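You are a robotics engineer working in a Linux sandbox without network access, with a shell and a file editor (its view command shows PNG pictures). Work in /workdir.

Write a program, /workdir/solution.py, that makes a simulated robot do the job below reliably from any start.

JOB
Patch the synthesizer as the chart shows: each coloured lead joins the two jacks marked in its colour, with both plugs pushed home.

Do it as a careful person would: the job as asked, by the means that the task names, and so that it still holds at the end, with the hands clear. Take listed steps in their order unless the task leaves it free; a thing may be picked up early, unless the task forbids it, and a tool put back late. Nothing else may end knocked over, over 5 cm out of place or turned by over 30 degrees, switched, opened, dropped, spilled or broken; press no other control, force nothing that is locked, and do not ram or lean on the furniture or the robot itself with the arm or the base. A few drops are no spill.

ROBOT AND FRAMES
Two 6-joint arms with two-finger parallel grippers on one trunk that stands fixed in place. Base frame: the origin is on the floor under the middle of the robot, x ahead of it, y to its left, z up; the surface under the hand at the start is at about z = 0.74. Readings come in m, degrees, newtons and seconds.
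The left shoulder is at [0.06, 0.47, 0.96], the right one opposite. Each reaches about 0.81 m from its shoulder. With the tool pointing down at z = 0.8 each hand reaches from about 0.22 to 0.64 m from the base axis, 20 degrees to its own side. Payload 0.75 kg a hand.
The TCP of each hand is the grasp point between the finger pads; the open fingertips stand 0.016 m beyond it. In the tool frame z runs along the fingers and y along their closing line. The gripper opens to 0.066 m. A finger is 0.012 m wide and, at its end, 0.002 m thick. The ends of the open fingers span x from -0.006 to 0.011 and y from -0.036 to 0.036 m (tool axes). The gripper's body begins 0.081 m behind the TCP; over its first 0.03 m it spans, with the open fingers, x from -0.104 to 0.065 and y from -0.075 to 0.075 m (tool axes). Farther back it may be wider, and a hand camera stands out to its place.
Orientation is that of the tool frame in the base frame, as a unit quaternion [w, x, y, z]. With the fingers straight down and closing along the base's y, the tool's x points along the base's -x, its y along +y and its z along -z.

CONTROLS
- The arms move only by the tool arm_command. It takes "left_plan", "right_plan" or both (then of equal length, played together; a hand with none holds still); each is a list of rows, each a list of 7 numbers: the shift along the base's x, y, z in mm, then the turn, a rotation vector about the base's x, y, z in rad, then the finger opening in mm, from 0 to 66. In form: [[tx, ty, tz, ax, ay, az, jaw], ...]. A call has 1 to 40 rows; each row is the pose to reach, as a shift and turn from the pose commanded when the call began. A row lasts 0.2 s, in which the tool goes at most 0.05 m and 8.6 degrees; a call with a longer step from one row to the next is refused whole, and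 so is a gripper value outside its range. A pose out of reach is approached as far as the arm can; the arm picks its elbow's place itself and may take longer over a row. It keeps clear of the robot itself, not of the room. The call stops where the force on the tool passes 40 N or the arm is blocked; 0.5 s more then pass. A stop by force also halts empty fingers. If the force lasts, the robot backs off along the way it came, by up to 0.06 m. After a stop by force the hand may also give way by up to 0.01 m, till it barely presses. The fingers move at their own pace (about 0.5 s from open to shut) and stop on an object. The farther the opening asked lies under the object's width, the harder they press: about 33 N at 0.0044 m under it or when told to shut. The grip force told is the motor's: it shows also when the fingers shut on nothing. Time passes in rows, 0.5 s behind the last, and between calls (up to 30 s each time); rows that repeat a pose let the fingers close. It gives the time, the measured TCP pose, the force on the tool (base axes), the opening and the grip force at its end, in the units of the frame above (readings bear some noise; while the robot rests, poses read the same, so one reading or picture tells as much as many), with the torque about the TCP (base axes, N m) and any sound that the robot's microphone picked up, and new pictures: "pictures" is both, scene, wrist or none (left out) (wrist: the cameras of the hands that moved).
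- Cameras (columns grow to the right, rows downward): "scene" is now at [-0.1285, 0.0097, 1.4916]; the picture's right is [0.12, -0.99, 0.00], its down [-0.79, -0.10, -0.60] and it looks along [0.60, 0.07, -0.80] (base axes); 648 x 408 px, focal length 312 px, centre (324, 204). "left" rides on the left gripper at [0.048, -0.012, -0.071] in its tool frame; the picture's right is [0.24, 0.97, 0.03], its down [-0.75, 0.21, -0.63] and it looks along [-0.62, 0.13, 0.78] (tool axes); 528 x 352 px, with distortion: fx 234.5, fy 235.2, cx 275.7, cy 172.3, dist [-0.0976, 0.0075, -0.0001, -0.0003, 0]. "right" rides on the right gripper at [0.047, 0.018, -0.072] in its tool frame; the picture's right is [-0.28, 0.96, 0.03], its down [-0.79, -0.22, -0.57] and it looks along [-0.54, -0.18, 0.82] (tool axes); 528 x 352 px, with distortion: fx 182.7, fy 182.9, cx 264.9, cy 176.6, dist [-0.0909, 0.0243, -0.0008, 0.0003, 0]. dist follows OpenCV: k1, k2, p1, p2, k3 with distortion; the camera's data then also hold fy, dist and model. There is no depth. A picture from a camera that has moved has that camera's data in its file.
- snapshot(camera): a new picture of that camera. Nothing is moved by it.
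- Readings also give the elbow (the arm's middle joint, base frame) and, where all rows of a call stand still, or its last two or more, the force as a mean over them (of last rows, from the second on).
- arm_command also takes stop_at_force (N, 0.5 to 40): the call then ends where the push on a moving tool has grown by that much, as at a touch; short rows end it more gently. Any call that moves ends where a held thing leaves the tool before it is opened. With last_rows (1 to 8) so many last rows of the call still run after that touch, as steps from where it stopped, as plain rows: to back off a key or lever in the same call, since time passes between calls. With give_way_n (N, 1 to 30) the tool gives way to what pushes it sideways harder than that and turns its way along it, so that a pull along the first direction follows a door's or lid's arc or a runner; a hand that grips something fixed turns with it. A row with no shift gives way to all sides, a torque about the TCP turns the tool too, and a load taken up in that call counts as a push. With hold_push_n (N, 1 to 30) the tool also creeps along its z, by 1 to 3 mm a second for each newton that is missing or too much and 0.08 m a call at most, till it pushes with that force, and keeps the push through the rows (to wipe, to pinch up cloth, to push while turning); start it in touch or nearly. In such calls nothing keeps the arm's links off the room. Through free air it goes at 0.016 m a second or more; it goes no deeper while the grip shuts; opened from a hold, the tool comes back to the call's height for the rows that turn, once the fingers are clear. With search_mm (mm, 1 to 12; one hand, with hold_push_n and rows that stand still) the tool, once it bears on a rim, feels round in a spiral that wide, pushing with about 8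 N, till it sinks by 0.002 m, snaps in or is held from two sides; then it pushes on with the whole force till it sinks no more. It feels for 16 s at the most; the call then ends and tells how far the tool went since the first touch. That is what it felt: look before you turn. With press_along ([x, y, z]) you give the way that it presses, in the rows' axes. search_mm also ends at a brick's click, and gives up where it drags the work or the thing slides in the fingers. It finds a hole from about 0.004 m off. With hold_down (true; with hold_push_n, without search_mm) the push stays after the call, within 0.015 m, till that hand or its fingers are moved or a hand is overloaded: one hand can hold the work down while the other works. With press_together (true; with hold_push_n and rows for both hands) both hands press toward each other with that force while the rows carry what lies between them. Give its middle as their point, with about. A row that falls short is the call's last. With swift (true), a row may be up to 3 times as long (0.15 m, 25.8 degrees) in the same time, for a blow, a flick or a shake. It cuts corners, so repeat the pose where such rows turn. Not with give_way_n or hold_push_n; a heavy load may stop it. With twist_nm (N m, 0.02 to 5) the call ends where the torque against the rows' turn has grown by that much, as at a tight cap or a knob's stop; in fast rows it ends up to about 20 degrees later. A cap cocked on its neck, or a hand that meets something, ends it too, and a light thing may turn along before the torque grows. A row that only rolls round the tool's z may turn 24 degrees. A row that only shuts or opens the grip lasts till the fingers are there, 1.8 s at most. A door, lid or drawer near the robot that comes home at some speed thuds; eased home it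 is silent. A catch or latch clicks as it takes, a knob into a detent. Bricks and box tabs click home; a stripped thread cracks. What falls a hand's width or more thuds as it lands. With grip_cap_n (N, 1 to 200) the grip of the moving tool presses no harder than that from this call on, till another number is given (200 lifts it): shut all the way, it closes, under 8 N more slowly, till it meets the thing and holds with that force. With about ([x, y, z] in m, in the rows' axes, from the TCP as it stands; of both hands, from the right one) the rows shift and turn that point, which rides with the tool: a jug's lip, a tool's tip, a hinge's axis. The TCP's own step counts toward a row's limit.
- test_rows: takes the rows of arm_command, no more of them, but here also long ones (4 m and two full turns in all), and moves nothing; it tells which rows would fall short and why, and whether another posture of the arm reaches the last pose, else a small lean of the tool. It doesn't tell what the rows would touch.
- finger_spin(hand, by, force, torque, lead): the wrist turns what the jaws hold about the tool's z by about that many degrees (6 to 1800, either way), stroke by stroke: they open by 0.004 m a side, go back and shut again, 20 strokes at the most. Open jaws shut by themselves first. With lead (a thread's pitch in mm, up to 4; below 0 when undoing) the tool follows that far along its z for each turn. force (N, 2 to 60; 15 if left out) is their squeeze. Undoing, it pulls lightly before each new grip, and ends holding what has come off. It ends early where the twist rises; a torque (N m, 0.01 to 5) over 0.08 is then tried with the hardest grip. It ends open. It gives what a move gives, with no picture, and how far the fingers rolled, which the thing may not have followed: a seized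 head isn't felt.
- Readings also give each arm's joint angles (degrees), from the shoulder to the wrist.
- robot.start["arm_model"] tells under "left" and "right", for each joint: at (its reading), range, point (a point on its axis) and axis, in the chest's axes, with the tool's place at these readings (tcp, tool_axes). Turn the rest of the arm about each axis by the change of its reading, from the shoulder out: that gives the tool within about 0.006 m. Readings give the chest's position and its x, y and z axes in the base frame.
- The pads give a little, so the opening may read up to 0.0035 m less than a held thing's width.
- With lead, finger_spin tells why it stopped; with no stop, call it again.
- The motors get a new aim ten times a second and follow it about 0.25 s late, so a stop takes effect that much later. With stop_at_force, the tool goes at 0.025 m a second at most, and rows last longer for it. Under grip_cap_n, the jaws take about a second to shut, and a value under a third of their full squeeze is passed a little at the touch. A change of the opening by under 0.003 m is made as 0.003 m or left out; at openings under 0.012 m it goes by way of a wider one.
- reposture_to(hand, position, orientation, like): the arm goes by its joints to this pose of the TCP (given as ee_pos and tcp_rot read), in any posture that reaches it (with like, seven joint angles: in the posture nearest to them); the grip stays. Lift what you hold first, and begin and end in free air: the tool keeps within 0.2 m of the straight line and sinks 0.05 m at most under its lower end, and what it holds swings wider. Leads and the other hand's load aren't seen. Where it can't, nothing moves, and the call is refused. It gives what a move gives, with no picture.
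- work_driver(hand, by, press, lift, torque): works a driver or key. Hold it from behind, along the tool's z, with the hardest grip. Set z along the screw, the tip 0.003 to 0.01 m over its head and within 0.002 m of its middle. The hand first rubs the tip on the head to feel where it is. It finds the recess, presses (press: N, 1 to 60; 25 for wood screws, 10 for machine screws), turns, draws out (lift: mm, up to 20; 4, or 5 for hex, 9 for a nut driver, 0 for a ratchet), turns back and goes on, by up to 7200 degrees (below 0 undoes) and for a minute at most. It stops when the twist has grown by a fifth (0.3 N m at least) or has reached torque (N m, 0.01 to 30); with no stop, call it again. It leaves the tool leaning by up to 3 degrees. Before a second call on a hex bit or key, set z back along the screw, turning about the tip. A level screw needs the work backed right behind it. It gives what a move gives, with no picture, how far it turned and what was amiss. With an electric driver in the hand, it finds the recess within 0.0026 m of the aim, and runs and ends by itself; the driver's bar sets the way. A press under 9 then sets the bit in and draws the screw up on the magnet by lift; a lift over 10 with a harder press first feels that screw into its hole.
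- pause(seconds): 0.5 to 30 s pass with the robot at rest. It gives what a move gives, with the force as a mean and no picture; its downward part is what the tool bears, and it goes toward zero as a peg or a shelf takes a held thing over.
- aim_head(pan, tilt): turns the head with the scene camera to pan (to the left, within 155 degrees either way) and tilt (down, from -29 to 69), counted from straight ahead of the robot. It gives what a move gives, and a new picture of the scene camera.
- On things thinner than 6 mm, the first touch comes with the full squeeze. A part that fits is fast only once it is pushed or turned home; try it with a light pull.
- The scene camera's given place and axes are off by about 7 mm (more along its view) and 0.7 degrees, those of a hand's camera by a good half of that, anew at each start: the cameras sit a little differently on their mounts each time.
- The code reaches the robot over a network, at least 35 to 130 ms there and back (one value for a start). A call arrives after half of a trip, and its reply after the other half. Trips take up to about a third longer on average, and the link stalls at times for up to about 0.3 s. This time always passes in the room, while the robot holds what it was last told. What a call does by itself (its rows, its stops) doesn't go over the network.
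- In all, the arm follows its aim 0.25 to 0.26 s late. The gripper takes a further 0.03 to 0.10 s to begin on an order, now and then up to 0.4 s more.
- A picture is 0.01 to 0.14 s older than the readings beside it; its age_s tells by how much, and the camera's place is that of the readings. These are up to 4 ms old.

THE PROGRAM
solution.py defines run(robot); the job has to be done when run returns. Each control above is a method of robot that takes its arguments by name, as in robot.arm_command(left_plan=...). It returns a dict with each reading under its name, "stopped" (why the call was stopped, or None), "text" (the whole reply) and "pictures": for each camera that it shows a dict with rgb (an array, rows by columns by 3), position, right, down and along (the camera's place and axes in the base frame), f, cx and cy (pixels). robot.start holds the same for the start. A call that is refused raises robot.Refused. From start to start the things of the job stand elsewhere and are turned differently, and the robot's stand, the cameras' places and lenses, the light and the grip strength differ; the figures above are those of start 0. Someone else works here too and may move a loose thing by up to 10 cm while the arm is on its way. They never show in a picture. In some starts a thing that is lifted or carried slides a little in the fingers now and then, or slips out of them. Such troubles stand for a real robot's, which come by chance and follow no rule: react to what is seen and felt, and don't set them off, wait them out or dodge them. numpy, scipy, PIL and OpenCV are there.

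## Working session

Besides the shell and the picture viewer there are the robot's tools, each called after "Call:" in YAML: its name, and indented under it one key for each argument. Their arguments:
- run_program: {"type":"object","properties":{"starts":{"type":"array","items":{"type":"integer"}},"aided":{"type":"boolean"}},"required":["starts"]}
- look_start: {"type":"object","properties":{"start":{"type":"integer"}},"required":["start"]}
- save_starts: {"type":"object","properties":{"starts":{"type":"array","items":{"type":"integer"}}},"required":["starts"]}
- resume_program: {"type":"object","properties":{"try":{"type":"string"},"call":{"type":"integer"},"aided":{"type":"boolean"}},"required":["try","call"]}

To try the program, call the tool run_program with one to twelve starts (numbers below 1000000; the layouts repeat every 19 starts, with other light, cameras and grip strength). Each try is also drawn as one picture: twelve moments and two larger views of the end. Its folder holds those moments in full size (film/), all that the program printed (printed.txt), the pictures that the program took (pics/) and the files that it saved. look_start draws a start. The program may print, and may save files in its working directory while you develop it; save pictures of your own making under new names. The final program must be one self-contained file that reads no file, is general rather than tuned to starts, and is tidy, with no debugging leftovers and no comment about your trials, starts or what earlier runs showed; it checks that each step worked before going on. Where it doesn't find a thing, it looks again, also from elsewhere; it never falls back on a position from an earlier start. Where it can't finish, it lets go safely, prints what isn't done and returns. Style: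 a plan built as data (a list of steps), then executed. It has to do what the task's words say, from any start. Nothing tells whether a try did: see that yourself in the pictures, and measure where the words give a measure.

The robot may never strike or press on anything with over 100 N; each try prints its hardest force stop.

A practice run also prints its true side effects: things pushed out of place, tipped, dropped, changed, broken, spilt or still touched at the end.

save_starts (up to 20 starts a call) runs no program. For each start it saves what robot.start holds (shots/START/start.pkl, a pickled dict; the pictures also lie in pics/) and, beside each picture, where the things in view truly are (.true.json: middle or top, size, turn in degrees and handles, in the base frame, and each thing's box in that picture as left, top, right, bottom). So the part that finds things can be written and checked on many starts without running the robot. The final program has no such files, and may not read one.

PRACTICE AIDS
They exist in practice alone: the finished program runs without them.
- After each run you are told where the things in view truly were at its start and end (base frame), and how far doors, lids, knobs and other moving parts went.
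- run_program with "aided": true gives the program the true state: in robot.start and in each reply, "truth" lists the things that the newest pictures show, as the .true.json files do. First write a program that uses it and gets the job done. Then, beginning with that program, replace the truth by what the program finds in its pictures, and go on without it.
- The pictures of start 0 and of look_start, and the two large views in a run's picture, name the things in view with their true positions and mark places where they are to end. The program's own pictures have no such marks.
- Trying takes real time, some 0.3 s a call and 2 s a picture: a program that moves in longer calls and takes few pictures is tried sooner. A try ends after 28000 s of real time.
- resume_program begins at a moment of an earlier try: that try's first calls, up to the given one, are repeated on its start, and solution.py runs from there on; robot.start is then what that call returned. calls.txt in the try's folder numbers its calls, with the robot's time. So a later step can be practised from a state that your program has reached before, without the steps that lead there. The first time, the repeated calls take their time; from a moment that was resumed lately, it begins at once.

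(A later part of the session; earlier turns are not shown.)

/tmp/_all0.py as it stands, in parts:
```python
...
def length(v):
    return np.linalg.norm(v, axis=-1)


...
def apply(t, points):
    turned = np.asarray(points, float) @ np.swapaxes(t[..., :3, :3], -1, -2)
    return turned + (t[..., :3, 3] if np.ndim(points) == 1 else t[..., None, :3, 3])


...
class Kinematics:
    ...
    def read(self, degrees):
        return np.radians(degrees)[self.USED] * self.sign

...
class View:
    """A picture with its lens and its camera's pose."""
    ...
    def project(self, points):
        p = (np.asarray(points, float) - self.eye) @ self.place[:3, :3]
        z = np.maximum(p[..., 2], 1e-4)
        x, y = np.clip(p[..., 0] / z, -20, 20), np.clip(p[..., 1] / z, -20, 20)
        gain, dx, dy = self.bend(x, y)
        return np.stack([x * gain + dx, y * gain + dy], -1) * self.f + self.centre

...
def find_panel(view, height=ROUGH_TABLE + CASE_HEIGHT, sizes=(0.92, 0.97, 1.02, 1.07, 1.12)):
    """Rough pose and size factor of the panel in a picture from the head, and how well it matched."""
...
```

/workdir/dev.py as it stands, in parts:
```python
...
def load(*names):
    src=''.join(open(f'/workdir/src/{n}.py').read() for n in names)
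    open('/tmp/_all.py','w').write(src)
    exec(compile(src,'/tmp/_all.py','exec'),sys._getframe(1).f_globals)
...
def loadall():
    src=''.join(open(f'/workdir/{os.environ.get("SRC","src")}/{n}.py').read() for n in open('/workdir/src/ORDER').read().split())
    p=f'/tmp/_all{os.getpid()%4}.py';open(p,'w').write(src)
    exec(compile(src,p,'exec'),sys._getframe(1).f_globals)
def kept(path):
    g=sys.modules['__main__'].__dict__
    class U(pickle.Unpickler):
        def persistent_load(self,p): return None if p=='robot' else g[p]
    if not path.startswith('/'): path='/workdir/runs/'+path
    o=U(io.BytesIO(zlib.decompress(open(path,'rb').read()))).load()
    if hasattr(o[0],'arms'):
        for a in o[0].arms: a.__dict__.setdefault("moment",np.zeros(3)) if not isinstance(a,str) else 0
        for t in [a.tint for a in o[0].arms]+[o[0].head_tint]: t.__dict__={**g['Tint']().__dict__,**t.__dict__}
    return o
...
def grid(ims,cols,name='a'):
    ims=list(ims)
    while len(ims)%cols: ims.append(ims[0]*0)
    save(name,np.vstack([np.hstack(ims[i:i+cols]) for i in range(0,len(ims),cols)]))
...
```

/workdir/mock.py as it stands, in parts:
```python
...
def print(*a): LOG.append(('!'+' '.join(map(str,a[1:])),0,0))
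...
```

Call:
run_program:
  starts: [156,157,158,159,162,165,168,171,174,180,182,185]

```text
start 156: the program ran to its end; ended at 2288 s after 1464 calls; force stops 0; side effects: none; picture: runs/048_start156/film.png
truly, at the start (base frame, m): red patch lead middle [0.444, -0.348, 0.739]; red plug middle [0.401, -0.256, 0.744], turned 177.0 degrees; red plug middle [0.48, -0.219, 0.744], turned 164.0 degrees; orange patch lead middle [0.415, 0.433, 0.74]; orange plug middle [0.398, 0.319, 0.744], turned -53.0 degrees; orange plug middle [0.434, 0.32, 0.744], turned 3.0 degrees; yellow patch lead middle [0.364, 0.335, 0.739]; yellow plug middle [0.319, 0.229, 0.744], turned 28.0 degrees; yellow plug middle [0.354, 0.22, 0.744], turned -3.0 degrees; green patch lead middle [0.54, 0.374, 0.739]; green plug middle [0.51, 0.257, 0.744], turned 37.0 degrees; green plug middle [0.567, 0.265, 0.744], turned 25.0 degrees; teal patch lead middle [0.701, 0.357, 0.739]; teal plug middle [0.611, 0.274, 0.744], turned -18.0 degrees; teal plug middle [0.733, 0.23, 0.744], turned 180.0 degrees; blue patch lead middle [0.505, -0.408, 0.739]
truly, at the end (base frame, m): red patch lead middle [0.489, 0.113, 0.876]; red plug middle [0.515, 0.087, 0.805], turned 51.0 degrees; red plug middle [0.52, 0.177, 0.805], turned 174.0 degrees; orange patch lead middle [0.469, 0.094, 0.857]; orange plug middle [0.471, 0.18, 0.805], turned -10.0 degrees; orange plug middle [0.512, 0.042, 0.805], turned 90.0 degrees; yellow patch lead middle [0.473, 0.096, 0.864]; yellow plug middle [0.465, 0.09, 0.805], turned 128.0 degrees; yellow plug middle [0.517, 0.132, 0.805], turned 25.0 degrees; green patch lead middle [0.456, 0.028, 0.879]; green plug middle [0.416, 0.093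, 0.805], turned 14.0 degrees; green plug middle [0.509, -0.003, 0.805], turned 113.0 degrees; teal patch lead middle [0.443, -0.022, 0.875]; teal plug middle [0.457, -0.045, 0.805], turned 127.0 degrees; teal plug middle [0.463, 0.045, 0.805], turned -41.0 degrees; blue patch lead middle [0.425, -0.02, 0.848]
Trouble: something holds the right arm back
Trouble: the yellow plug does not find its jack

start 157: the program ran to its end; ended at 3388 s after 2070 calls; force stops 0; side effects: none; picture: runs/048_start157/film.png
truly, at the start (base frame, m): red patch lead middle [0.265, -0.309, 0.741]; red plug middle [0.313, -0.209, 0.744], turned -33.0 degrees; red plug middle [0.338, -0.227, 0.744], turned -35.0 degrees; orange patch lead middle [0.328, 0.419, 0.742]; orange plug middle [0.32, 0.303, 0.745], turned 149.0 degrees; orange plug middle [0.361, 0.321, 0.744], turned 5.0 degrees; yellow patch lead middle [0.264, 0.425, 0.742]; yellow plug middle [0.252, 0.346, 0.744], turned 14.0 degrees; yellow plug middle [0.233, 0.308, 0.744], turned -50.0 degrees; green patch lead middle [0.512, 0.401, 0.74]; green plug middle [0.479, 0.295, 0.744], turned 3.0 degrees; green plug middle [0.515, 0.292, 0.744], turned 161.0 degrees; teal patch lead middle [0.698, 0.289, 0.74]; teal plug middle [0.591, 0.235, 0.744], turned -41.0 degrees; teal plug middle [0.663, 0.183, 0.744], turned 3.0 degrees; blue patch lead middle [0.407, -0.35, 0.74]
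truly, at the end (base frame, m): red patch lead middle [0.385, 0.105, 0.864]; red plug middle [0.393, 0.165, 0.797], turned 125.0 degrees; orange patch lead middle [0.363, 0.076, 0.847]; orange plug middle [0.351, 0.156, 0.797], turned 14.0 degrees; orange plug middle [0.42, 0.05, 0.797], turned 89.0 degrees; yellow patch lead middle [0.361, 0.098, 0.86]; yellow plug middle [0.402, 0.127, 0.797], turned 9.0 degrees; yellow plug middle [0.369, 0.079, 0.797], turned 130.0 degrees; green patch lead middle [0.373, 0.017, 0.86]; green plug middle [0.429, 0.012, 0.797], turned 50.0 degrees; green plug middle [0.327, 0.069, 0.797], turned 9.0 degrees; teal patch lead middle [0.364, -0.021, 0.864]; teal plug middle [0.396, -0.036, 0.798], turned 70.0 degrees; blue patch lead middle [0.353, -0.01, 0.849]; blue plug middle [0.387, 0.002, 0.801], turned 137.0 degrees; blue plug middle [0.336, 0.031, 0.797], turned 93.0 degrees
Trouble: the blue plug does not go home
Trouble: the blue plug does not go home
Trouble: the blue plug does not go home
Trouble: the blue plug does not go home
Trouble: the blue plug does not go home
Trouble: the blue plug has turned in the right hand
Trouble: the left hand does not see the blue plug
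Trouble: the right hand does not see the blue plug
Trouble: the blue plug does not go home
Trouble: the blue plug has turned in the right hand
Not done: the blue lead is not home in both its jacks

start 158: the program ran to its end; ended at 3157 s after 1993 calls; force stops 0; side effects: none; picture: runs/048_start158/film.png
truly, at the start (base frame, m): red patch lead middle [0.449, -0.342, 0.739]; red plug middle [0.407, -0.229, 0.743], turned -174.0 degrees; red plug middle [0.477, -0.231, 0.743], turned 176.0 degrees; orange patch lead middle [0.453, 0.454, 0.741]; orange plug middle [0.403, 0.357, 0.743], turned 168.0 degrees; orange plug middle [0.442, 0.334, 0.743], turned 169.0 degrees; yellow patch lead middle [0.348, 0.415, 0.742]; yellow plug middle [0.292, 0.299, 0.744], turned -161.0 degrees; yellow plug middle [0.316, 0.346, 0.743], turned 114.0 degrees; green patch lead middle [0.572, 0.447, 0.739]; green plug middle [0.536, 0.345, 0.743], turned 6.0 degrees; green plug middle [0.585, 0.326, 0.743], turned 173.0 degrees; teal patch lead middle [0.658, 0.366, 0.739]; teal plug middle [0.664, 0.248, 0.743], turned 19.0 degrees; teal plug middle [0.731, 0.275, 0.743], turned -167.0 degrees; blue patch lead middle [0.663, -0.227, 0.739]
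truly, at the end (base frame, m): red patch lead middle [0.467, 0.13, 0.881]; red plug middle [0.478, 0.189, 0.803], turned 149.0 degrees; red plug middle [0.48, 0.102, 0.803], turned 54.0 degrees; orange patch lead middle [0.443, 0.086, 0.851]; orange plug middle [0.481, 0.058, 0.803], turned 79.0 degrees; orange plug middle [0.43, 0.188, 0.803], turned 30.0 degrees; yellow patch lead middle [0.438, 0.113, 0.869]; yellow plug middle [0.479, 0.146, 0.803], turned 22.0 degrees; yellow plug middle [0.432, 0.101, 0.803], turned 100.0 degrees; green patch lead middle [0.432, 0.06, 0.868]; green plug middle [0.482, 0.015, 0.803], turned 78.0 degrees; green plug middle [0.384, 0.1, 0.803], turned -12.0 degrees; teal patch lead middle [0.412, 0.0, 0.874]; teal plug middle [0.435, -0.03, 0.803], turned 99.0 degrees; teal plug middle [0.433, 0.057, 0.803], turned 17.0 degrees; blue patch lead middle [0.389, 0.0, 0.865]
Trouble: the pink plug does not go home
Trouble: something holds the right arm back
Trouble: the pink plug does not find its jack
Trouble: the pink plug has turned in the left hand
Trouble: the pink plug does not find its jack
Trouble: the pink plug has turned in the left hand
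Trouble: the pink plug has turned in the left hand
Trouble: no blue plug was found that can be picked up
Trouble: no blue plug was found that can be picked up
Trouble: the blue lead had to be laid elsewhere first
Trouble: a move was stopped: out of reach

start 159: the program ran to its end; ended at 2275 s after 1402 calls; force stops 0; side effects: none; picture: runs/048_start159/film.png
truly, at the start (base frame, m): red patch lead middle [0.375, -0.244, 0.736]; red plug middle [0.328, -0.148, 0.74], turned 14.0 degrees; red plug middle [0.365, -0.126, 0.74], turned 21.0 degrees; orange patch lead middle [0.399, 0.492, 0.736]; orange plug middle [0.365, 0.392, 0.74], turned 174.0 degrees; orange plug middle [0.405, 0.37, 0.74], turned 142.0 degrees; yellow patch lead middle [0.316, 0.464, 0.736]; yellow plug middle [0.276, 0.357, 0.74], turned 2.0 degrees; yellow plug middle [0.348, 0.348, 0.74], turned 14.0 degrees; green patch lead middle [0.543, 0.489, 0.736]; green plug middle [0.507, 0.389, 0.74], turned 172.0 degrees; green plug middle [0.53, 0.372, 0.74], turned 159.0 degrees; teal patch lead middle [0.689, 0.413, 0.736]; teal plug middle [0.578, 0.386, 0.74], turned -27.0 degrees; teal plug middle [0.614, 0.319, 0.74], turned 128.0 degrees; blue patch lead middle [0.44, -0.265, 0.736]
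truly, at the end (base frame, m): red patch lead middle [0.426, 0.196, 0.872]; red plug middle [0.459, 0.176, 0.799], turned 48.0 degrees; red plug middle [0.445, 0.261, 0.799], turned -173.0 degrees; orange patch lead middle [0.408, 0.168, 0.848]; orange plug middle [0.465, 0.134, 0.799], turned 95.0 degrees; orange plug middle [0.399, 0.254, 0.799], turned 19.0 degrees; yellow patch lead middle [0.409, 0.159, 0.866]; yellow plug middle [0.452, 0.219, 0.799], turned -30.0 degrees; yellow plug middle [0.412, 0.169, 0.799], turned 93.0 degrees; green patch lead middle [0.41, 0.098, 0.859]; green plug middle [0.472, 0.092, 0.799], turned 77.0 degrees; green plug middle [0.366, 0.162, 0.799], turned -6.0 degrees; teal patch lead middle [0.401, 0.065, 0.865]; teal plug middle [0.432, 0.042, 0.799], turned 83.0 degrees; teal plug middle [0.419, 0.127, 0.799], turned -16.0 degrees; blue patch lead middle [0.408, 0.075, 0.842]
Trouble: the right hand does not see the white plug
Trouble: a move was stopped: out of reach
Trouble: a move was stopped: out of reach

start 162: the program ran to its end; ended at 2219 s after 1387 calls; force stops 0; side effects: none; picture: runs/048_start162/film.png
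truly, at the start (base frame, m): red patch lead middle [0.365, -0.384, 0.746]; red plug middle [0.324, -0.276, 0.75], turned 27.0 degrees; red plug middle [0.37, -0.27, 0.75], turned 11.0 degrees; orange patch lead middle [0.247, 0.36, 0.746]; orange plug middle [0.242, 0.245, 0.75], turned 36.0 degrees; orange plug middle [0.277, 0.249, 0.75], turned 40.0 degrees; yellow patch lead middle [0.302, 0.458, 0.746]; yellow plug middle [0.25, 0.356, 0.75], turned 163.0 degrees; yellow plug middle [0.286, 0.345, 0.75], turned 8.0 degrees; green patch lead middle [0.518, 0.426, 0.746]; green plug middle [0.47, 0.319, 0.75], turned 2.0 degrees; green plug middle [0.561, 0.31, 0.75], turned -176.0 degrees; teal patch lead middle [0.606, 0.391, 0.746]; teal plug middle [0.607, 0.285, 0.75], turned 27.0 degrees; teal plug middle [0.649, 0.279, 0.75], turned 19.0 degrees; blue patch lead middle [0.407, -0.301, 0.746]
truly, at the end (base frame, m): red patch lead middle [0.418, 0.124, 0.879]; red plug middle [0.439, 0.189, 0.809], turned 165.0 degrees; red plug middle [0.434, 0.101, 0.809], turned 66.0 degrees; orange patch lead middle [0.405, 0.106, 0.867]; orange plug middle [0.391, 0.191, 0.809], turned 28.0 degrees; orange plug middle [0.432, 0.058, 0.809], turned 83.0 degrees; yellow patch lead middle [0.377, 0.114, 0.865]; yellow plug middle [0.437, 0.145, 0.81], turned 39.0 degrees; yellow plug middle [0.386, 0.104, 0.81], turned 78.0 degrees; green patch lead middle [0.379, 0.039, 0.875]; green plug middle [0.338, 0.106, 0.809], turned 44.0 degrees; green plug middle [0.43, 0.014, 0.809], turned 74.0 degrees; teal patch lead middle [0.357, 0.002, 0.877]; teal plug middle [0.38, -0.027, 0.809], turned 89.0 degrees; teal plug middle [0.384, 0.06, 0.809], turned 2.0 degrees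; blue patch lead middle [0.344, 0.008, 0.853]
Trouble: the left hand does not see the white plug
Trouble: the pink plug does not find its jack
Trouble: the right hand got no good hold

start 165: the program ran to its end; ended at 2852 s after 1821 calls; force stops 0; side effects: none; picture: runs/048_start165/film.png
truly, at the start (base frame, m): red patch lead middle [0.419, -0.272, 0.748]; red plug middle [0.388, -0.173, 0.752], turned 125.0 degrees; red plug middle [0.428, -0.155, 0.752], turned 168.0 degrees; orange patch lead middle [0.321, 0.441, 0.748]; orange plug middle [0.348, 0.338, 0.752], turned 7.0 degrees; orange plug middle [0.366, 0.343, 0.752], turned -171.0 degrees; yellow patch lead middle [0.248, 0.314, 0.751]; yellow plug middle [0.268, 0.192, 0.753], turned -161.0 degrees; yellow plug middle [0.274, 0.248, 0.752], turned 153.0 degrees; green patch lead middle [0.438, 0.471, 0.75]; green plug middle [0.46, 0.355, 0.752], turned 11.0 degrees; green plug middle [0.49, 0.385, 0.752], turned 10.0 degrees; teal patch lead middle [0.549, 0.494, 0.748]; teal plug middle [0.529, 0.391, 0.752], turned -176.0 degrees; teal plug middle [0.58, 0.379, 0.752], turned 162.0 degrees; blue patch lead middle [0.518, -0.285, 0.748]
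truly, at the end (base frame, m): red patch lead middle [0.467, 0.166, 0.871]; red plug middle [0.495, 0.144, 0.806], turned 59.0 degrees; red plug middle [0.492, 0.223, 0.806], turned 166.0 degrees; orange patch lead middle [0.458, 0.127, 0.854]; orange plug middle [0.449, 0.222, 0.806], turned 61.0 degrees; orange plug middle [0.497, 0.104, 0.806], turned 83.0 degrees; yellow patch lead middle [0.444, 0.148, 0.852]; yellow plug middle [0.452, 0.142, 0.806], turned 76.0 degrees; yellow plug middle [0.494, 0.184, 0.806], turned 89.0 degrees; green patch lead middle [0.45, 0.102, 0.876]; green plug middle [0.499, 0.065, 0.806], turned 62.0 degrees; green plug middle [0.409, 0.141, 0.806], turned 26.0 degrees; teal patch lead middle [0.432, 0.046, 0.872]; teal plug middle [0.457, 0.024, 0.807], turned 81.0 degrees; teal plug middle [0.454, 0.103, 0.806], turned -18.0 degrees; blue patch lead middle [0.44, 0.07, 0.865]
Trouble: the right hand does not see the white plug
Trouble: the purple plug does not go home
Trouble: the purple plug does not go home
Trouble: the purple plug does not go home
Trouble: the purple plug does not go home
Trouble: the blue plug does not find its jack
Trouble: the right hand got no good hold
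Trouble: the right hand got no good hold
Trouble: the right hand got no good hold

start 168: the program ran to its end; ended at 2178 s after 1341 calls; force stops 0; side effects: none; picture: runs/048_start168/film.png
truly, at the start (base frame, m): red patch lead middle [0.388, -0.322, 0.737]; red plug middle [0.367, -0.211, 0.741], turned 22.0 degrees; red plug middle [0.404, -0.21, 0.741], turned 170.0 degrees; orange patch lead middle [0.356, 0.485, 0.737]; orange plug middle [0.318, 0.379, 0.741], turned 38.0 degrees; orange plug middle [0.355, 0.371, 0.741], turned 165.0 degrees; yellow patch lead middle [0.225, 0.416, 0.737]; yellow plug middle [0.246, 0.301, 0.741], turned -164.0 degrees; yellow plug middle [0.292, 0.328, 0.741], turned -156.0 degrees; green patch lead middle [0.519, 0.455, 0.737]; green plug middle [0.472, 0.352, 0.741], turned -180.0 degrees; green plug middle [0.534, 0.34, 0.741], turned 156.0 degrees; teal patch lead middle [0.611, 0.433, 0.737]; teal plug middle [0.574, 0.327, 0.741], turned -1.0 degrees; teal plug middle [0.609, 0.321, 0.741], turned 38.0 degrees; blue patch lead middle [0.443, -0.335, 0.737]
truly, at the end (base frame, m): red patch lead middle [0.446, 0.126, 0.876]; red plug middle [0.465, 0.108, 0.798], turned 55.0 degrees; red plug middle [0.451, 0.191, 0.798], turned 152.0 degrees; orange patch lead middle [0.411, 0.1, 0.869]; orange plug middle [0.406, 0.183, 0.798], turned -1.0 degrees; orange plug middle [0.473, 0.067, 0.798], turned 89.0 degrees; yellow patch lead middle [0.405, 0.117, 0.88]; yellow plug middle [0.458, 0.149, 0.798], turned -12.0 degrees; yellow plug middle [0.42, 0.1, 0.798], turned 97.0 degrees; green patch lead middle [0.426, 0.02, 0.851]; green plug middle [0.375, 0.092, 0.798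], turned 29.0 degrees; green plug middle [0.48, 0.026, 0.798], turned 83.0 degrees; teal patch lead middle [0.416, 0.002, 0.871]; teal plug middle [0.442, -0.024, 0.798], turned 84.0 degrees; teal plug middle [0.428, 0.059, 0.798], turned 19.0 degrees; blue patch lead middle [0.39, 0.014, 0.85]

start 171: the program ran to its end; ended at 2258 s after 1387 calls; force stops 0; side effects: none; picture: runs/048_start171/film.png
truly, at the start (base frame, m): red patch lead middle [0.455, -0.305, 0.743]; red plug middle [0.41, -0.213, 0.747], turned 5.0 degrees; red plug middle [0.47, -0.182, 0.747], turned 179.0 degrees; orange patch lead middle [0.455, 0.467, 0.743]; orange plug middle [0.398, 0.38, 0.747], turned -9.0 degrees; orange plug middle [0.447, 0.344, 0.747], turned 147.0 degrees; yellow patch lead middle [0.321, 0.441, 0.743]; yellow plug middle [0.33, 0.324, 0.747], turned -169.0 degrees; yellow plug middle [0.383, 0.348, 0.747], turned -158.0 degrees; green patch lead middle [0.613, 0.449, 0.743]; green plug middle [0.578, 0.348, 0.747], turned 162.0 degrees; green plug middle [0.593, 0.337, 0.747], turned 15.0 degrees; teal patch lead middle [0.677, 0.425, 0.743]; teal plug middle [0.637, 0.321, 0.747], turned 75.0 degrees; teal plug middle [0.688, 0.31, 0.747], turned 171.0 degrees; blue patch lead middle [0.501, -0.273, 0.745]
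truly, at the end (base frame, m): red patch lead middle [0.536, 0.161, 0.872]; red plug middle [0.562, 0.139, 0.803], turned 52.0 degrees; red plug middle [0.569, 0.221, 0.803], turned 77.0 degrees; orange patch lead middle [0.514, 0.137, 0.864]; orange plug middle [0.525, 0.225, 0.803], turned 3.0 degrees; orange plug middle [0.558, 0.098, 0.803], turned 100.0 degrees; yellow patch lead middle [0.518, 0.141, 0.857]; yellow plug middle [0.566, 0.18, 0.803], turned 49.0 degrees; yellow plug middle [0.517, 0.143, 0.803], turned 99.0 degrees; green patch lead middle [0.515, 0.058, 0.867]; green plug middle [0.473, 0.147, 0.803], turned 79.0 degrees; green plug middle [0.555, 0.057, 0.804], turned 108.0 degrees; teal patch lead middle [0.491, 0.053, 0.881]; teal plug middle [0.506, 0.02, 0.803], turned 96.0 degrees; teal plug middle [0.514, 0.102, 0.803], turned -19.0 degrees; blue patch lead middle [0.475, 0.072, 0.862]
Trouble: the left hand does not see the white plug
Trouble: the white plug has turned in the left hand
Trouble: there is no room for the right hand to look
Trouble: the orange plug does not find its jack
Trouble: there is no room for the right hand to look

start 174: the program ran to its end; ended at 2522 s after 1516 calls; force stops 0; side effects: none; picture: runs/048_start174/film.png
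truly, at the start (base frame, m): red patch lead middle [0.265, -0.342, 0.748]; red plug middle [0.336, -0.243, 0.752], turned -24.0 degrees; red plug middle [0.358, -0.292, 0.752], turned -55.0 degrees; orange patch lead middle [0.465, 0.433, 0.748]; orange plug middle [0.418, 0.333, 0.752], turned 121.0 degrees; orange plug middle [0.441, 0.319, 0.752], turned -6.0 degrees; yellow patch lead middle [0.363, 0.347, 0.748]; yellow plug middle [0.31, 0.246, 0.752], turned -4.0 degrees; yellow plug middle [0.344, 0.235, 0.752], turned -7.0 degrees; green patch lead middle [0.583, 0.421, 0.748]; green plug middle [0.547, 0.323, 0.752], turned 172.0 degrees; green plug middle [0.562, 0.304, 0.752], turned 2.0 degrees; teal patch lead middle [0.694, 0.382, 0.748]; teal plug middle [0.658, 0.266, 0.752], turned -4.0 degrees; teal plug middle [0.729, 0.274, 0.752], turned 12.0 degrees; blue patch lead middle [0.405, -0.334, 0.748]
truly, at the end (base frame, m): red patch lead middle [0.541, 0.106, 0.892]; red plug middle [0.545, 0.079, 0.811], turned 45.0 degrees; red plug middle [0.566, 0.163, 0.811], turned -138.0 degrees; orange patch lead middle [0.496, 0.092, 0.85]; orange plug middle [0.519, 0.175, 0.811], turned 28.0 degrees; orange plug middle [0.535, 0.037, 0.812], turned 71.0 degrees; yellow patch lead middle [0.492, 0.111, 0.863]; yellow plug middle [0.555, 0.121, 0.811], turned 91.0 degrees; yellow plug middle [0.499, 0.09, 0.811], turned 103.0 degrees; green patch lead middle [0.479, 0.012, 0.867]; green plug middle [0.524, -0.005, 0.811], turned 108.0 degrees; green plug middle [0.453, 0.102, 0.811], turned 8.0 degrees; teal patch lead middle [0.478, -0.005, 0.866]; teal plug middle [0.468, -0.036, 0.811], turned 157.0 degrees; teal plug middle [0.489, 0.048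, 0.811], turned 45.0 degrees; blue patch lead middle [0.463, 0.001, 0.875]
Trouble: the right hand does not see the white plug
Trouble: something lies in the way of the green plug

start 180: the program ran to its end; ended at 2226 s after 1365 calls; force stops 0; side effects: none; picture: runs/048_start180/film.png
truly, at the start (base frame, m): red patch lead middle [0.405, -0.299, 0.738]; red plug middle [0.411, -0.187, 0.742], turned 164.0 degrees; red plug middle [0.446, -0.195, 0.742], turned 149.0 degrees; orange patch lead middle [0.437, 0.441, 0.741]; orange plug middle [0.398, 0.382, 0.742], turned -3.0 degrees; orange plug middle [0.39, 0.319, 0.742], turned -50.0 degrees; yellow patch lead middle [0.323, 0.455, 0.738]; yellow plug middle [0.312, 0.344, 0.742], turned 171.0 degrees; yellow plug middle [0.374, 0.349, 0.741], turned -170.0 degrees; green patch lead middle [0.591, 0.482, 0.738]; green plug middle [0.556, 0.376, 0.742], turned 16.0 degrees; green plug middle [0.591, 0.37, 0.742], turned 163.0 degrees; teal patch lead middle [0.669, 0.46, 0.738]; teal plug middle [0.618, 0.348, 0.742], turned -10.0 degrees; teal plug middle [0.728, 0.358, 0.742], turned 61.0 degrees; blue patch lead middle [0.509, -0.265, 0.738]
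truly, at the end (base frame, m): red patch lead middle [0.482, 0.183, 0.867]; red plug middle [0.518, 0.24, 0.797], turned 98.0 degrees; red plug middle [0.512, 0.159, 0.797], turned 58.0 degrees; orange patch lead middle [0.463, 0.159, 0.857]; orange plug middle [0.473, 0.244, 0.797], turned 23.0 degrees; orange plug middle [0.509, 0.118, 0.797], turned 111.0 degrees; yellow patch lead middle [0.479, 0.151, 0.852]; yellow plug middle [0.515, 0.2, 0.797], turned 22.0 degrees; yellow plug middle [0.467, 0.162, 0.797], turned 98.0 degrees; green patch lead middle [0.461, 0.086, 0.863]; green plug middle [0.506, 0.077, 0.797], turned 121.0 degrees; green plug middle [0.422, 0.166, 0.797], turned 4.0 degrees; teal patch lead middle [0.448, 0.044, 0.865]; teal plug middle [0.458, 0.039, 0.797], turned 77.0 degrees; teal plug middle [0.464, 0.121, 0.797], turned -24.0 degrees; blue patch lead middle [0.455, 0.112, 0.842]

start 182: the program ran to its end; ended at 2260 s after 1477 calls; force stops 0; side effects: none; picture: runs/048_start182/film.png
truly, at the start (base frame, m): red patch lead middle [0.269, -0.227, 0.737]; red plug middle [0.217, -0.124, 0.742], turned 30.0 degrees; red plug middle [0.252, -0.114, 0.742], turned 172.0 degrees; orange patch lead middle [0.293, 0.408, 0.738]; orange plug middle [0.284, 0.294, 0.741], turned 2.0 degrees; orange plug middle [0.32, 0.296, 0.741], turned 9.0 degrees; yellow patch lead middle [0.256, 0.403, 0.738]; yellow plug middle [0.202, 0.302, 0.741], turned -19.0 degrees; yellow plug middle [0.234, 0.29, 0.741], turned -16.0 degrees; green patch lead middle [0.428, 0.413, 0.737]; green plug middle [0.425, 0.299, 0.742], turned 25.0 degrees; green plug middle [0.46, 0.303, 0.742], turned 178.0 degrees; teal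 patch lead middle [0.558, 0.428, 0.737]; teal plug middle [0.499, 0.299, 0.741], turned -7.0 degrees; teal plug middle [0.6, 0.344, 0.742], turned 161.0 degrees; blue patch lead middle [0.382, -0.31, 0.737]
truly, at the end (base frame, m): red patch lead middle [0.401, 0.138, 0.878]; red plug middle [0.416, 0.201, 0.802], turned 97.0 degrees; red plug middle [0.421, 0.112, 0.802], turned 88.0 degrees; orange patch lead middle [0.365, 0.11, 0.869]; orange plug middle [0.368, 0.199, 0.802], turned 70.0 degrees; yellow patch lead middle [0.36, 0.128, 0.886]; yellow plug middle [0.419, 0.157, 0.802], turned -142.0 degrees; yellow plug middle [0.372, 0.11, 0.802], turned -105.0 degrees; green patch lead middle [0.366, 0.036, 0.861]; green plug middle [0.323, 0.107, 0.802], turned 66.0 degrees; green plug middle [0.426, 0.023, 0.802], turned 75.0 degrees; teal patch lead middle [0.354, 0.003, 0.868]; teal plug middle [0.379, -0.024, 0.802], turned 88.0 degrees; teal plug middle [0.375, 0.065, 0.802], turned 0.0 degrees; blue patch lead middle [0.342, 0.011, 0.848]; blue plug middle [0.326, 0.063, 0.802], turned 130.0 degrees
Trouble: the right hand does not see the white plug
Trouble: the pink plug does not find its jack
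Trouble: the pink plug does not find its jack

start 185: the program ran to its end; ended at 2562 s after 1615 calls; force stops 0; side effects: none; picture: runs/048_start185/film.png
truly, at the start (base frame, m): red patch lead middle [0.358, -0.356, 0.751]; red plug middle [0.343, -0.242, 0.754], turned 2.0 degrees; red plug middle [0.374, -0.251, 0.754], turned 0.0 degrees; orange patch lead middle [0.479, 0.408, 0.752]; orange plug middle [0.359, 0.432, 0.754], turned 102.0 degrees; orange plug middle [0.42, 0.287, 0.754], turned 162.0 degrees; yellow patch lead middle [0.325, 0.335, 0.75]; yellow plug middle [0.345, 0.209, 0.754], turned -167.0 degrees; yellow plug middle [0.394, 0.263, 0.754], turned -161.0 degrees; green patch lead middle [0.598, 0.403, 0.75]; green plug middle [0.564, 0.296, 0.754], turned -8.0 degrees; green plug middle [0.598, 0.291, 0.754], turned 165.0 degrees; teal patch lead middle [0.673, 0.378, 0.75]; teal plug middle [0.669, 0.266, 0.754], turned 168.0 degrees; teal plug middle [0.738, 0.28, 0.754], turned 72.0 degrees; blue patch lead middle [0.408, -0.36, 0.752]
truly, at the end (base frame, m): red patch lead middle [0.514, 0.103, 0.87]; red plug middle [0.538, 0.084, 0.811], turned -124.0 degrees; red plug middle [0.543, 0.165, 0.81], turned 85.0 degrees; orange patch lead middle [0.505, 0.083, 0.886]; orange plug middle [0.535, 0.043, 0.81], turned 106.0 degrees; orange plug middle [0.499, 0.169, 0.81], turned -55.0 degrees; yellow patch lead middle [0.489, 0.094, 0.859]; yellow plug middle [0.541, 0.125, 0.81], turned 75.0 degrees; yellow plug middle [0.493, 0.087, 0.81], turned 104.0 degrees; green patch lead middle [0.487, 0.006, 0.872]; green plug middle [0.448, 0.09, 0.81], turned 62.0 degrees; green plug middle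 [0.532, 0.002, 0.81], turned 118.0 degrees; teal patch lead middle [0.455, -0.002, 0.874]; teal plug middle [0.49, 0.046, 0.81], turned 14.0 degrees; teal plug middle [0.485, -0.036, 0.81], turned -17.0 degrees; blue patch lead middle [0.489, -0.003, 0.847]
Trouble: the teal plug does not find its jack
Trouble: the left arm cannot go straight there
Trouble: the left arm cannot go straight there
Trouble: the left arm cannot go straight there
Trouble: the left arm cannot go straight there
Trouble: the left arm cannot go straight there
Trouble: the left arm cannot go straight there
Trouble: the left arm cannot go straight there
Trouble: the teal plug does not find its jack
```

```bash
cd /workdir && ls runs/048_start157 && ls runs/048_start157/pics | wc -l && ls runs/048_start157/pics | sort -n | tail -4 && head -c 600 runs/048_start157/calls.txt && tail -3 runs/048_start157/calls.txt | cut -c1-300; ls runs/048_start157/film; cat runs/048_start157/pics/$(ls runs/048_start157/pics | sort -n | tail -2 | head -1) | head -c 700
```

```text
calls.txt
film
film.png
pics
printed.txt
solution.py
952
2128_scene.json
2128_scene.png
2130_scene.json
2130_scene.png
1 0.9 s reposture_to
2 1.7 s reposture_to
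3 4.5 s arm_command
4 5.8 s aim_head
5 9.1 s arm_command
6 10.0 s arm_command
7 10.2 s snapshot
8 12.6 s arm_command
9 13.5 s arm_command
10 13.6 s snapshot
11 16.8 s arm_command
12 17.6 s arm_command
13 17.8 s snapshot
14 20.1 s arm_command
15 21.0 s arm_command
16 21.1 s snapshot
17 23.3 s arm_command
18 24.1 s arm_command
19 24.3 s snapshot
20 27.1 s arm_command
21 27.9 s arm_command
22 28.0 s snapshot
23 32.2 s arm_command
24 33.1 s arm_command
25 33.2 s snapshot
26 35.8 s arm_command
27 36.6 s arm_command
28 36.8 s snapshot
29 39.7 s arm_command
32068 3382.2 s snapshot
2069 3387.5 s arm_command
2070 3387.7 s snapshot
00_0s.png
01_150s.png
02_319s.png
03_682s.png
04_970s.png
05_1555s.png
06_1822s.png
07_2299s.png
08_2568s.png
09_3091s.png
10_3315s.png
11_3388s.png
{"position": [-0.1232, 0.0073, 1.4987], "right": [0.0871, -0.9962, 0.0], "down": [-0.7412, -0.0648, -0.6682], "along": [0.6656, 0.0582, -0.744], "f": 247.2, "cx": 324.0, "cy": 204.0, "age_s": 0.076}
```

```bash
cd /workdir && cat > fv.py <<'EOF'
from dev import *; loadall(); import json
def pic(p):
    j=json.load(open(p[:-3]+'json'));j['rgb']=np.ascontiguousarray(cv2.imread(p)[...,::-1]);return View(j)
def pics(d,cam='*'): return sorted(glob.glob(f'/workdir/runs/{d}/pics/*_{cam}.png'),key=lambda p:int(p.split('/')[-1].split('_')[0]))
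if __name__=='__main__':
    ims=[]
    for d in sorted(glob.glob('/workdir/runs/%s_start*'%sys.argv[1])):
        d=d.split('/')[-1];P=pics(d,'scene');v=pic(P[-1]);pan,size,_=find_panel(pic(P[1]));c=v.project(pan[:3,3]+[.02,0,.01])
        k=380/length(v.project(apply(pan,[0,.23,0]))-v.project(apply(pan,[0,-.23,0])))
        im=cv2.warpAffine(v.rgb,np.array([[k,0,200-k*c[0]],[0,k,135-k*c[1]]]),(400,270),flags=cv2.INTER_CUBIC);cv2.putText(im,d,(3,262),0,.45,(255,255,0),1);ims.append(im)
    grid(ims,4)
EOF
python fv.py 048; python - <<'EOF'
import glob
for d in ['048_start157']:
    P=sorted(glob.glob(f'/workdir/runs/{d}/pics/*.png'),key=lambda p:int(p.split('/')[-1].split('_')[0]))
    print([int(p.split('/')[-1].split('_')[0]) for p in P if 'scene' in p])
EOF
```

```text
[0, 4, 87, 88, 89, 91, 142, 190, 233, 281, 328, 362, 419, 467, 503, 551, 609, 717, 834, 914, 1038, 1118, 1249, 1285, 1400, 1489, 1527, 1581, 1646, 1682, 1750, 1795, 1832, 1905, 1954, 1992, 2044, 2090, 2128, 2130]
```

View /workdir/v/a.png

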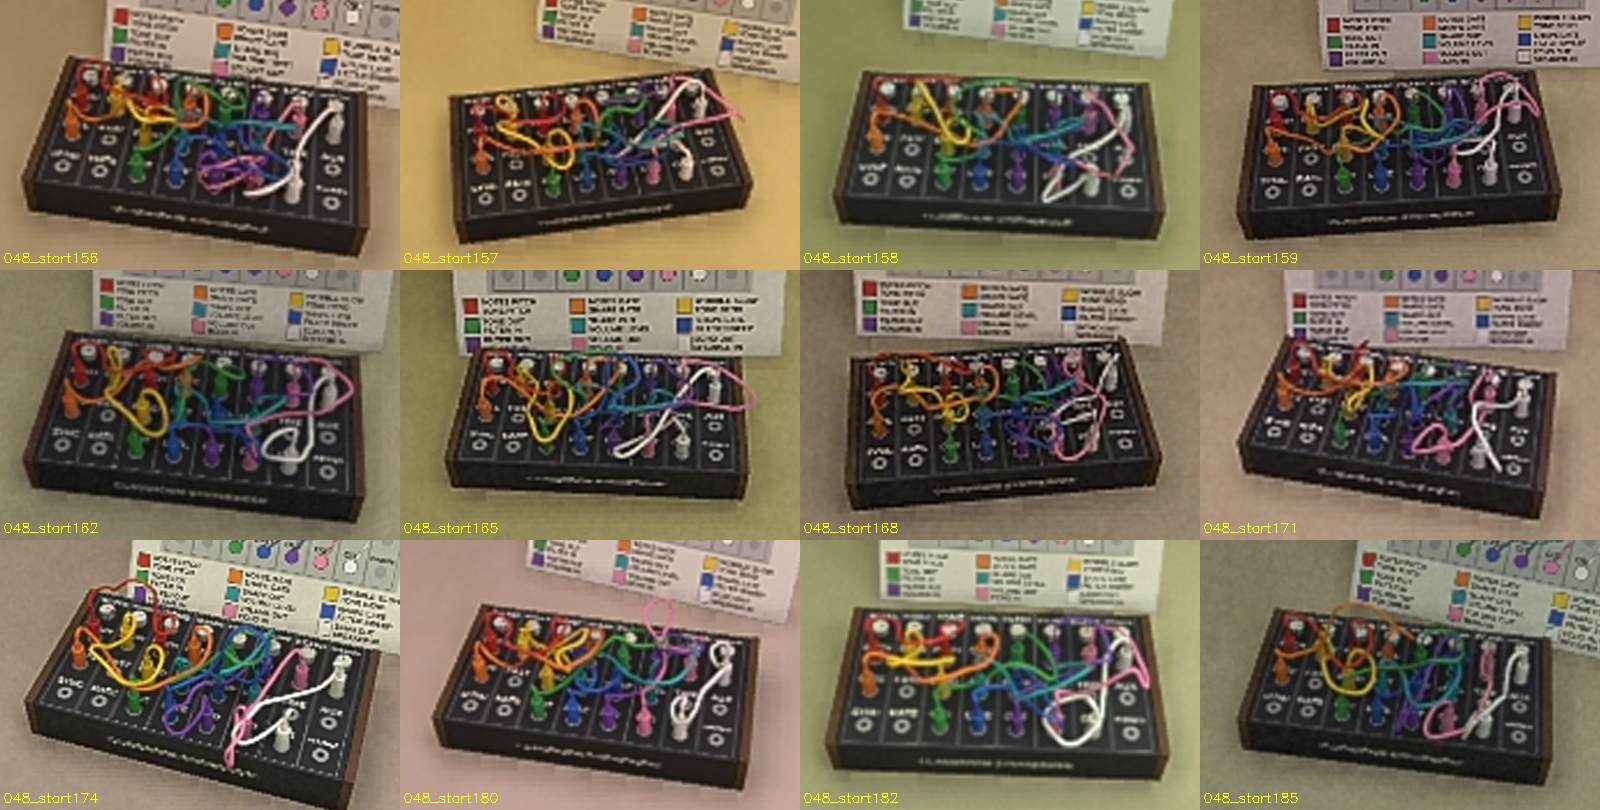

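```bash
cd /workdir && cat > fw.py <<'EOF'
exec(open('fv.py').read().split("if __name__")[0])
# fw.py dir cam a b : list;  fw.py dir cam n,n,n cols: crops
d,cam=sys.argv[1:3];P={int(p.split('/')[-1].split('_')[0]):p for p in pics(d,cam)}
if ',' not in sys.argv[3]:
    print(' '.join('%d:%.0f'%(n,1e3*json.load(open(P[n][:-3]+'json'))['position'][2]-800) for n in P if int(sys.argv[3])<=n<=int(sys.argv[4])))
else:
    ims=[]
    for n in map(int,sys.argv[3].split(',')):
        im=pic(P[n]).rgb[::-1,::-1]
        im=cv2.resize(im[110:310,175:375] if cam=='left' else im[110:280,180:350],(300,300),interpolation=cv2.INTER_CUBIC)
        im=np.uint8(255*(im/255)**.7);cv2.putText(im,'%d'%n,(4,13),0,.45,(255,255,0),1);ims.append(im)
    grid(ims,int(sys.argv[4]))
EOF
python fw.py 048_start157 left 550 1400
```

```text
554:137 555:137 558:104 571:68 582:68 595:65 608:490 612:135 613:135 616:103 633:101 634:101 649:68 659:69 670:67 684:493 688:493 690:504 697:501 724:133 725:133 728:100 745:97 746:97 765:63 776:63 789:63 804:491 808:488 810:494 817:495 837:139 838:139 841:104 858:102 859:102 880:67 890:66 900:66 913:486 917:135 918:135 921:102 938:100 939:100 952:66 963:63 976:62 983:82 996:495 1000:489 1003:493 1005:503 1008:500 1011:490 1018:496 1041:140 1042:140 1045:104 1062:103 1063:103 1080:70 1091:67 1104:66 1117:518 1121:132 1122:132 1125:100 1142:96 1143:96 1158:62 1170:62 1183:62 1192:64 1203:62 1216:61 1228:273 1231:315 1233:313 1240:303 1252:138 1253:138 1256:104 1287:119 1289:116 1295:177 1297:174 1303:122 1305:116 1311:179 1313:180 1329:125 1331:132 1340:126 1342:118 1345:45 1347:32 1372:493 1374:500 1381:493
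```

```bash
cd /workdir && python fw.py 048_start157 left 555,558,595,613,633,670,725,745,789,838,858,900,918,938,976,1042,1062,1104,1122,1142,1216 6
```

```text
(no output)
```

View /workdir/v/a.png

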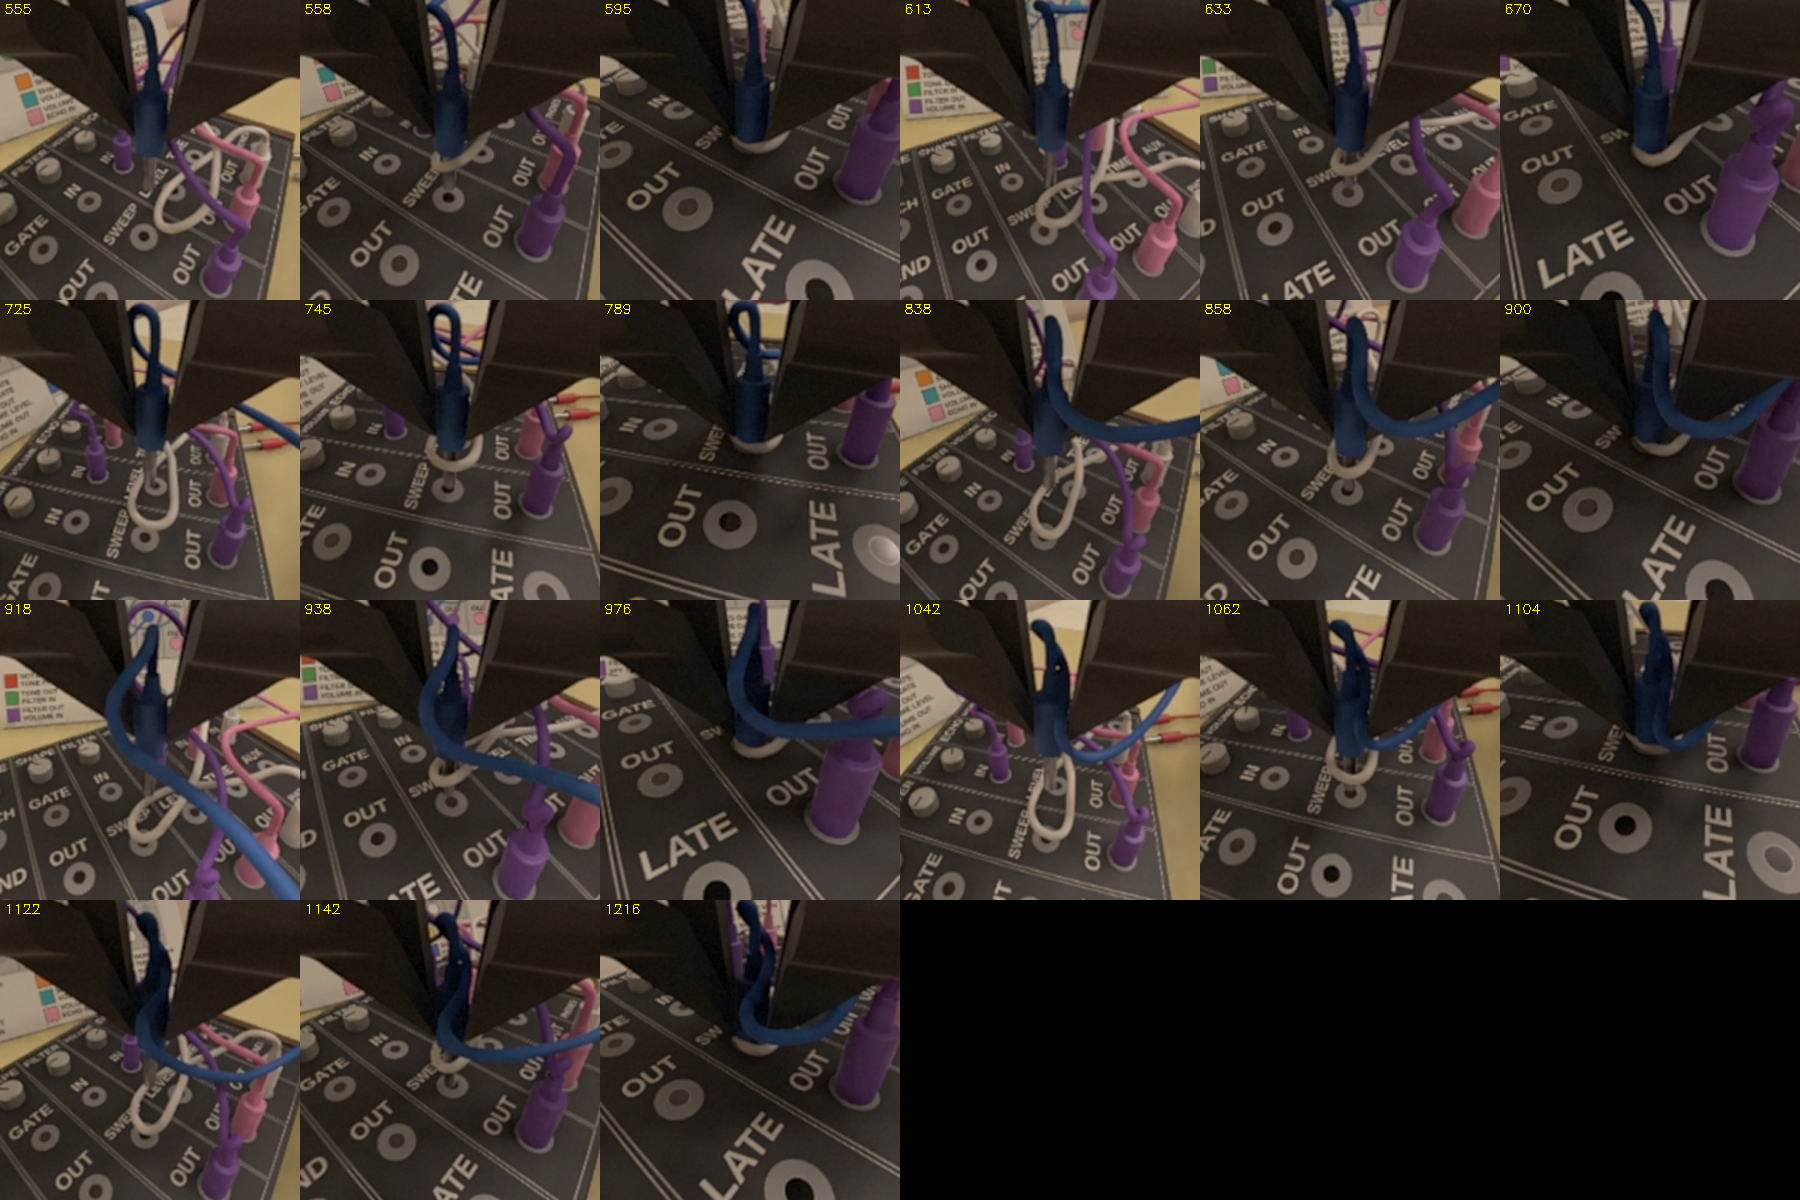

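```bash
cd /workdir && python fw.py 048_start165 left 380 900; echo; python - <<'EOF'
import glob,json
for d in ['048_start185']:
    P=sorted(glob.glob(f'/workdir/runs/{d}/pics/*.png'),key=lambda p:int(p.split('/')[-1].split('_')[0]))
    print([int(p.split('/')[-1].split('_')[0]) for p in P if 'scene' in p])
for d in ['048_start185','048_start159','048_start158']:
    print(d,[l.split()[0] for l in open(f'/workdir/runs/{d}/calls.txt') if 'reposture' in l])
EOF
grep -h -B12 "cannot go straight\|out of reach" runs/04[3567]*/out.txt | grep -v "opt\|fit" | cut -c1-130 | tail -50
```

```text
383:476 385:520 392:520 415:143 416:143 419:108 443:284 445:290 453:281 463:146 464:146 467:111 484:73 495:74 507:74 527:256 543:304 545:276 552:270 562:145 563:145 566:115 584:112 585:112 601:75 611:72 623:73 643:281 657:267 659:284 666:277 676:144 677:144 680:111 697:109 698:109 714:72 726:72 737:71 758:290 768:145 769:145 772:113 789:111 790:111 808:75 821:74 833:74 853:325 868:307 870:286 877:278 887:142 888:142 891:112

[0, 4, 86, 87, 88, 90, 150, 201, 251, 310, 361, 402, 460, 509, 599, 643, 694, 736, 792, 850, 862, 874, 885, 900, 912, 924, 938, 980, 1061, 1099, 1154, 1203, 1241, 1295, 1343, 1378, 1431, 1483, 1522, 1576, 1631, 1666, 1668]
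048_start185 ['1', '2']
048_start159 ['1', '2', '585', '587']
048_start158 ['1', '2', '1263']
[371 t=609]   mv lift_lead r 570 -66 1146 e -0.5 0.5 -2.7 F 1 0 -4 o 4.8
CHECKPOINT 371 
[371 t=609] HAND_OVER right purple
[372 t=617]   mv follow r 314 150 1199 e -2.4 1.0 0.1 F -6 -14 -8 o 4.8 l 311 230 1239 e 0.5 -0.5 -1.6 F -5 2 -5 o 43.7
[375 t=621]   mv hand_over l 293 175 1244 e -0.3 -1.0 -1.1 F -6 7 -10 o 27.8
[377 t=623]   mv hand_over l 295 176 1245 e 0.2 -0.1 -0.5 F -5 8 -12 o 27.8
Trouble: the left arm cannot go straight there
--
[671 t=1087]   mv lift_lead r 440 -283 1139 e 1.5 0.1 -0.1 F 1 -2 -6 o 5.1
CHECKPOINT 671 
[671 t=1087] HAND_OVER right blue
[672 t=1094]   mv follow r 321 141 1196 e 0.7 0.3 -0.0 F 2 1 3 o 5.1 l 305 217 1236 e 1.0 -1.9 -1.3 F -5 4 -8 o 43.8
[675 t=1098]   mv hand_over l 305 165 1243 e 1.1 -1.7 -1.4 F -6 6 -12 o 27.9
Trouble: the left arm cannot go straight there
--
[826 t=1474]   held see_slant 7.3 -1.0 22.6 lat 0.1 slid 0.5 0.55
[826 t=1474]   slant held 7.3 -1.0 22.6 phi 38.2 0.61
Trouble: the white plug does not find its jack
[826 t=1474] RECOVER
[826 t=1474] PUT_DOWN right
[827 t=1479]   mv follow r 491 -280 1127 e 0.2 -0.1 0.6 F 9 5 4 o 12.5 l 370 420 1122 e -0.5 -0.1 1.7 F 6 -2 3 o 65.9
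[828 t=1481]   mv follow r 489 -280 946 e -0.3 -0.7 -0.8 F 0 1 2 o 12.5 l 372 422 1117 e 1.8 1.9 -3.1 F 1 2 1 o 65.9
[829 t=1484]   mv follow r 502 -273 792 e 10.8 5.2 14.0 F 4 2 11 o 12.5 l 369 418 1120 e -0.5 -2.1 0.0 F 4 -0 -1 o 65.9
Trouble: something holds the right arm back
[830 t=1485]    >> ["right hand out of reach, approached as far as the arm can: row 1 (row 1: the arm can't take that pose from th
Trouble: a move was stopped: out of reach
```

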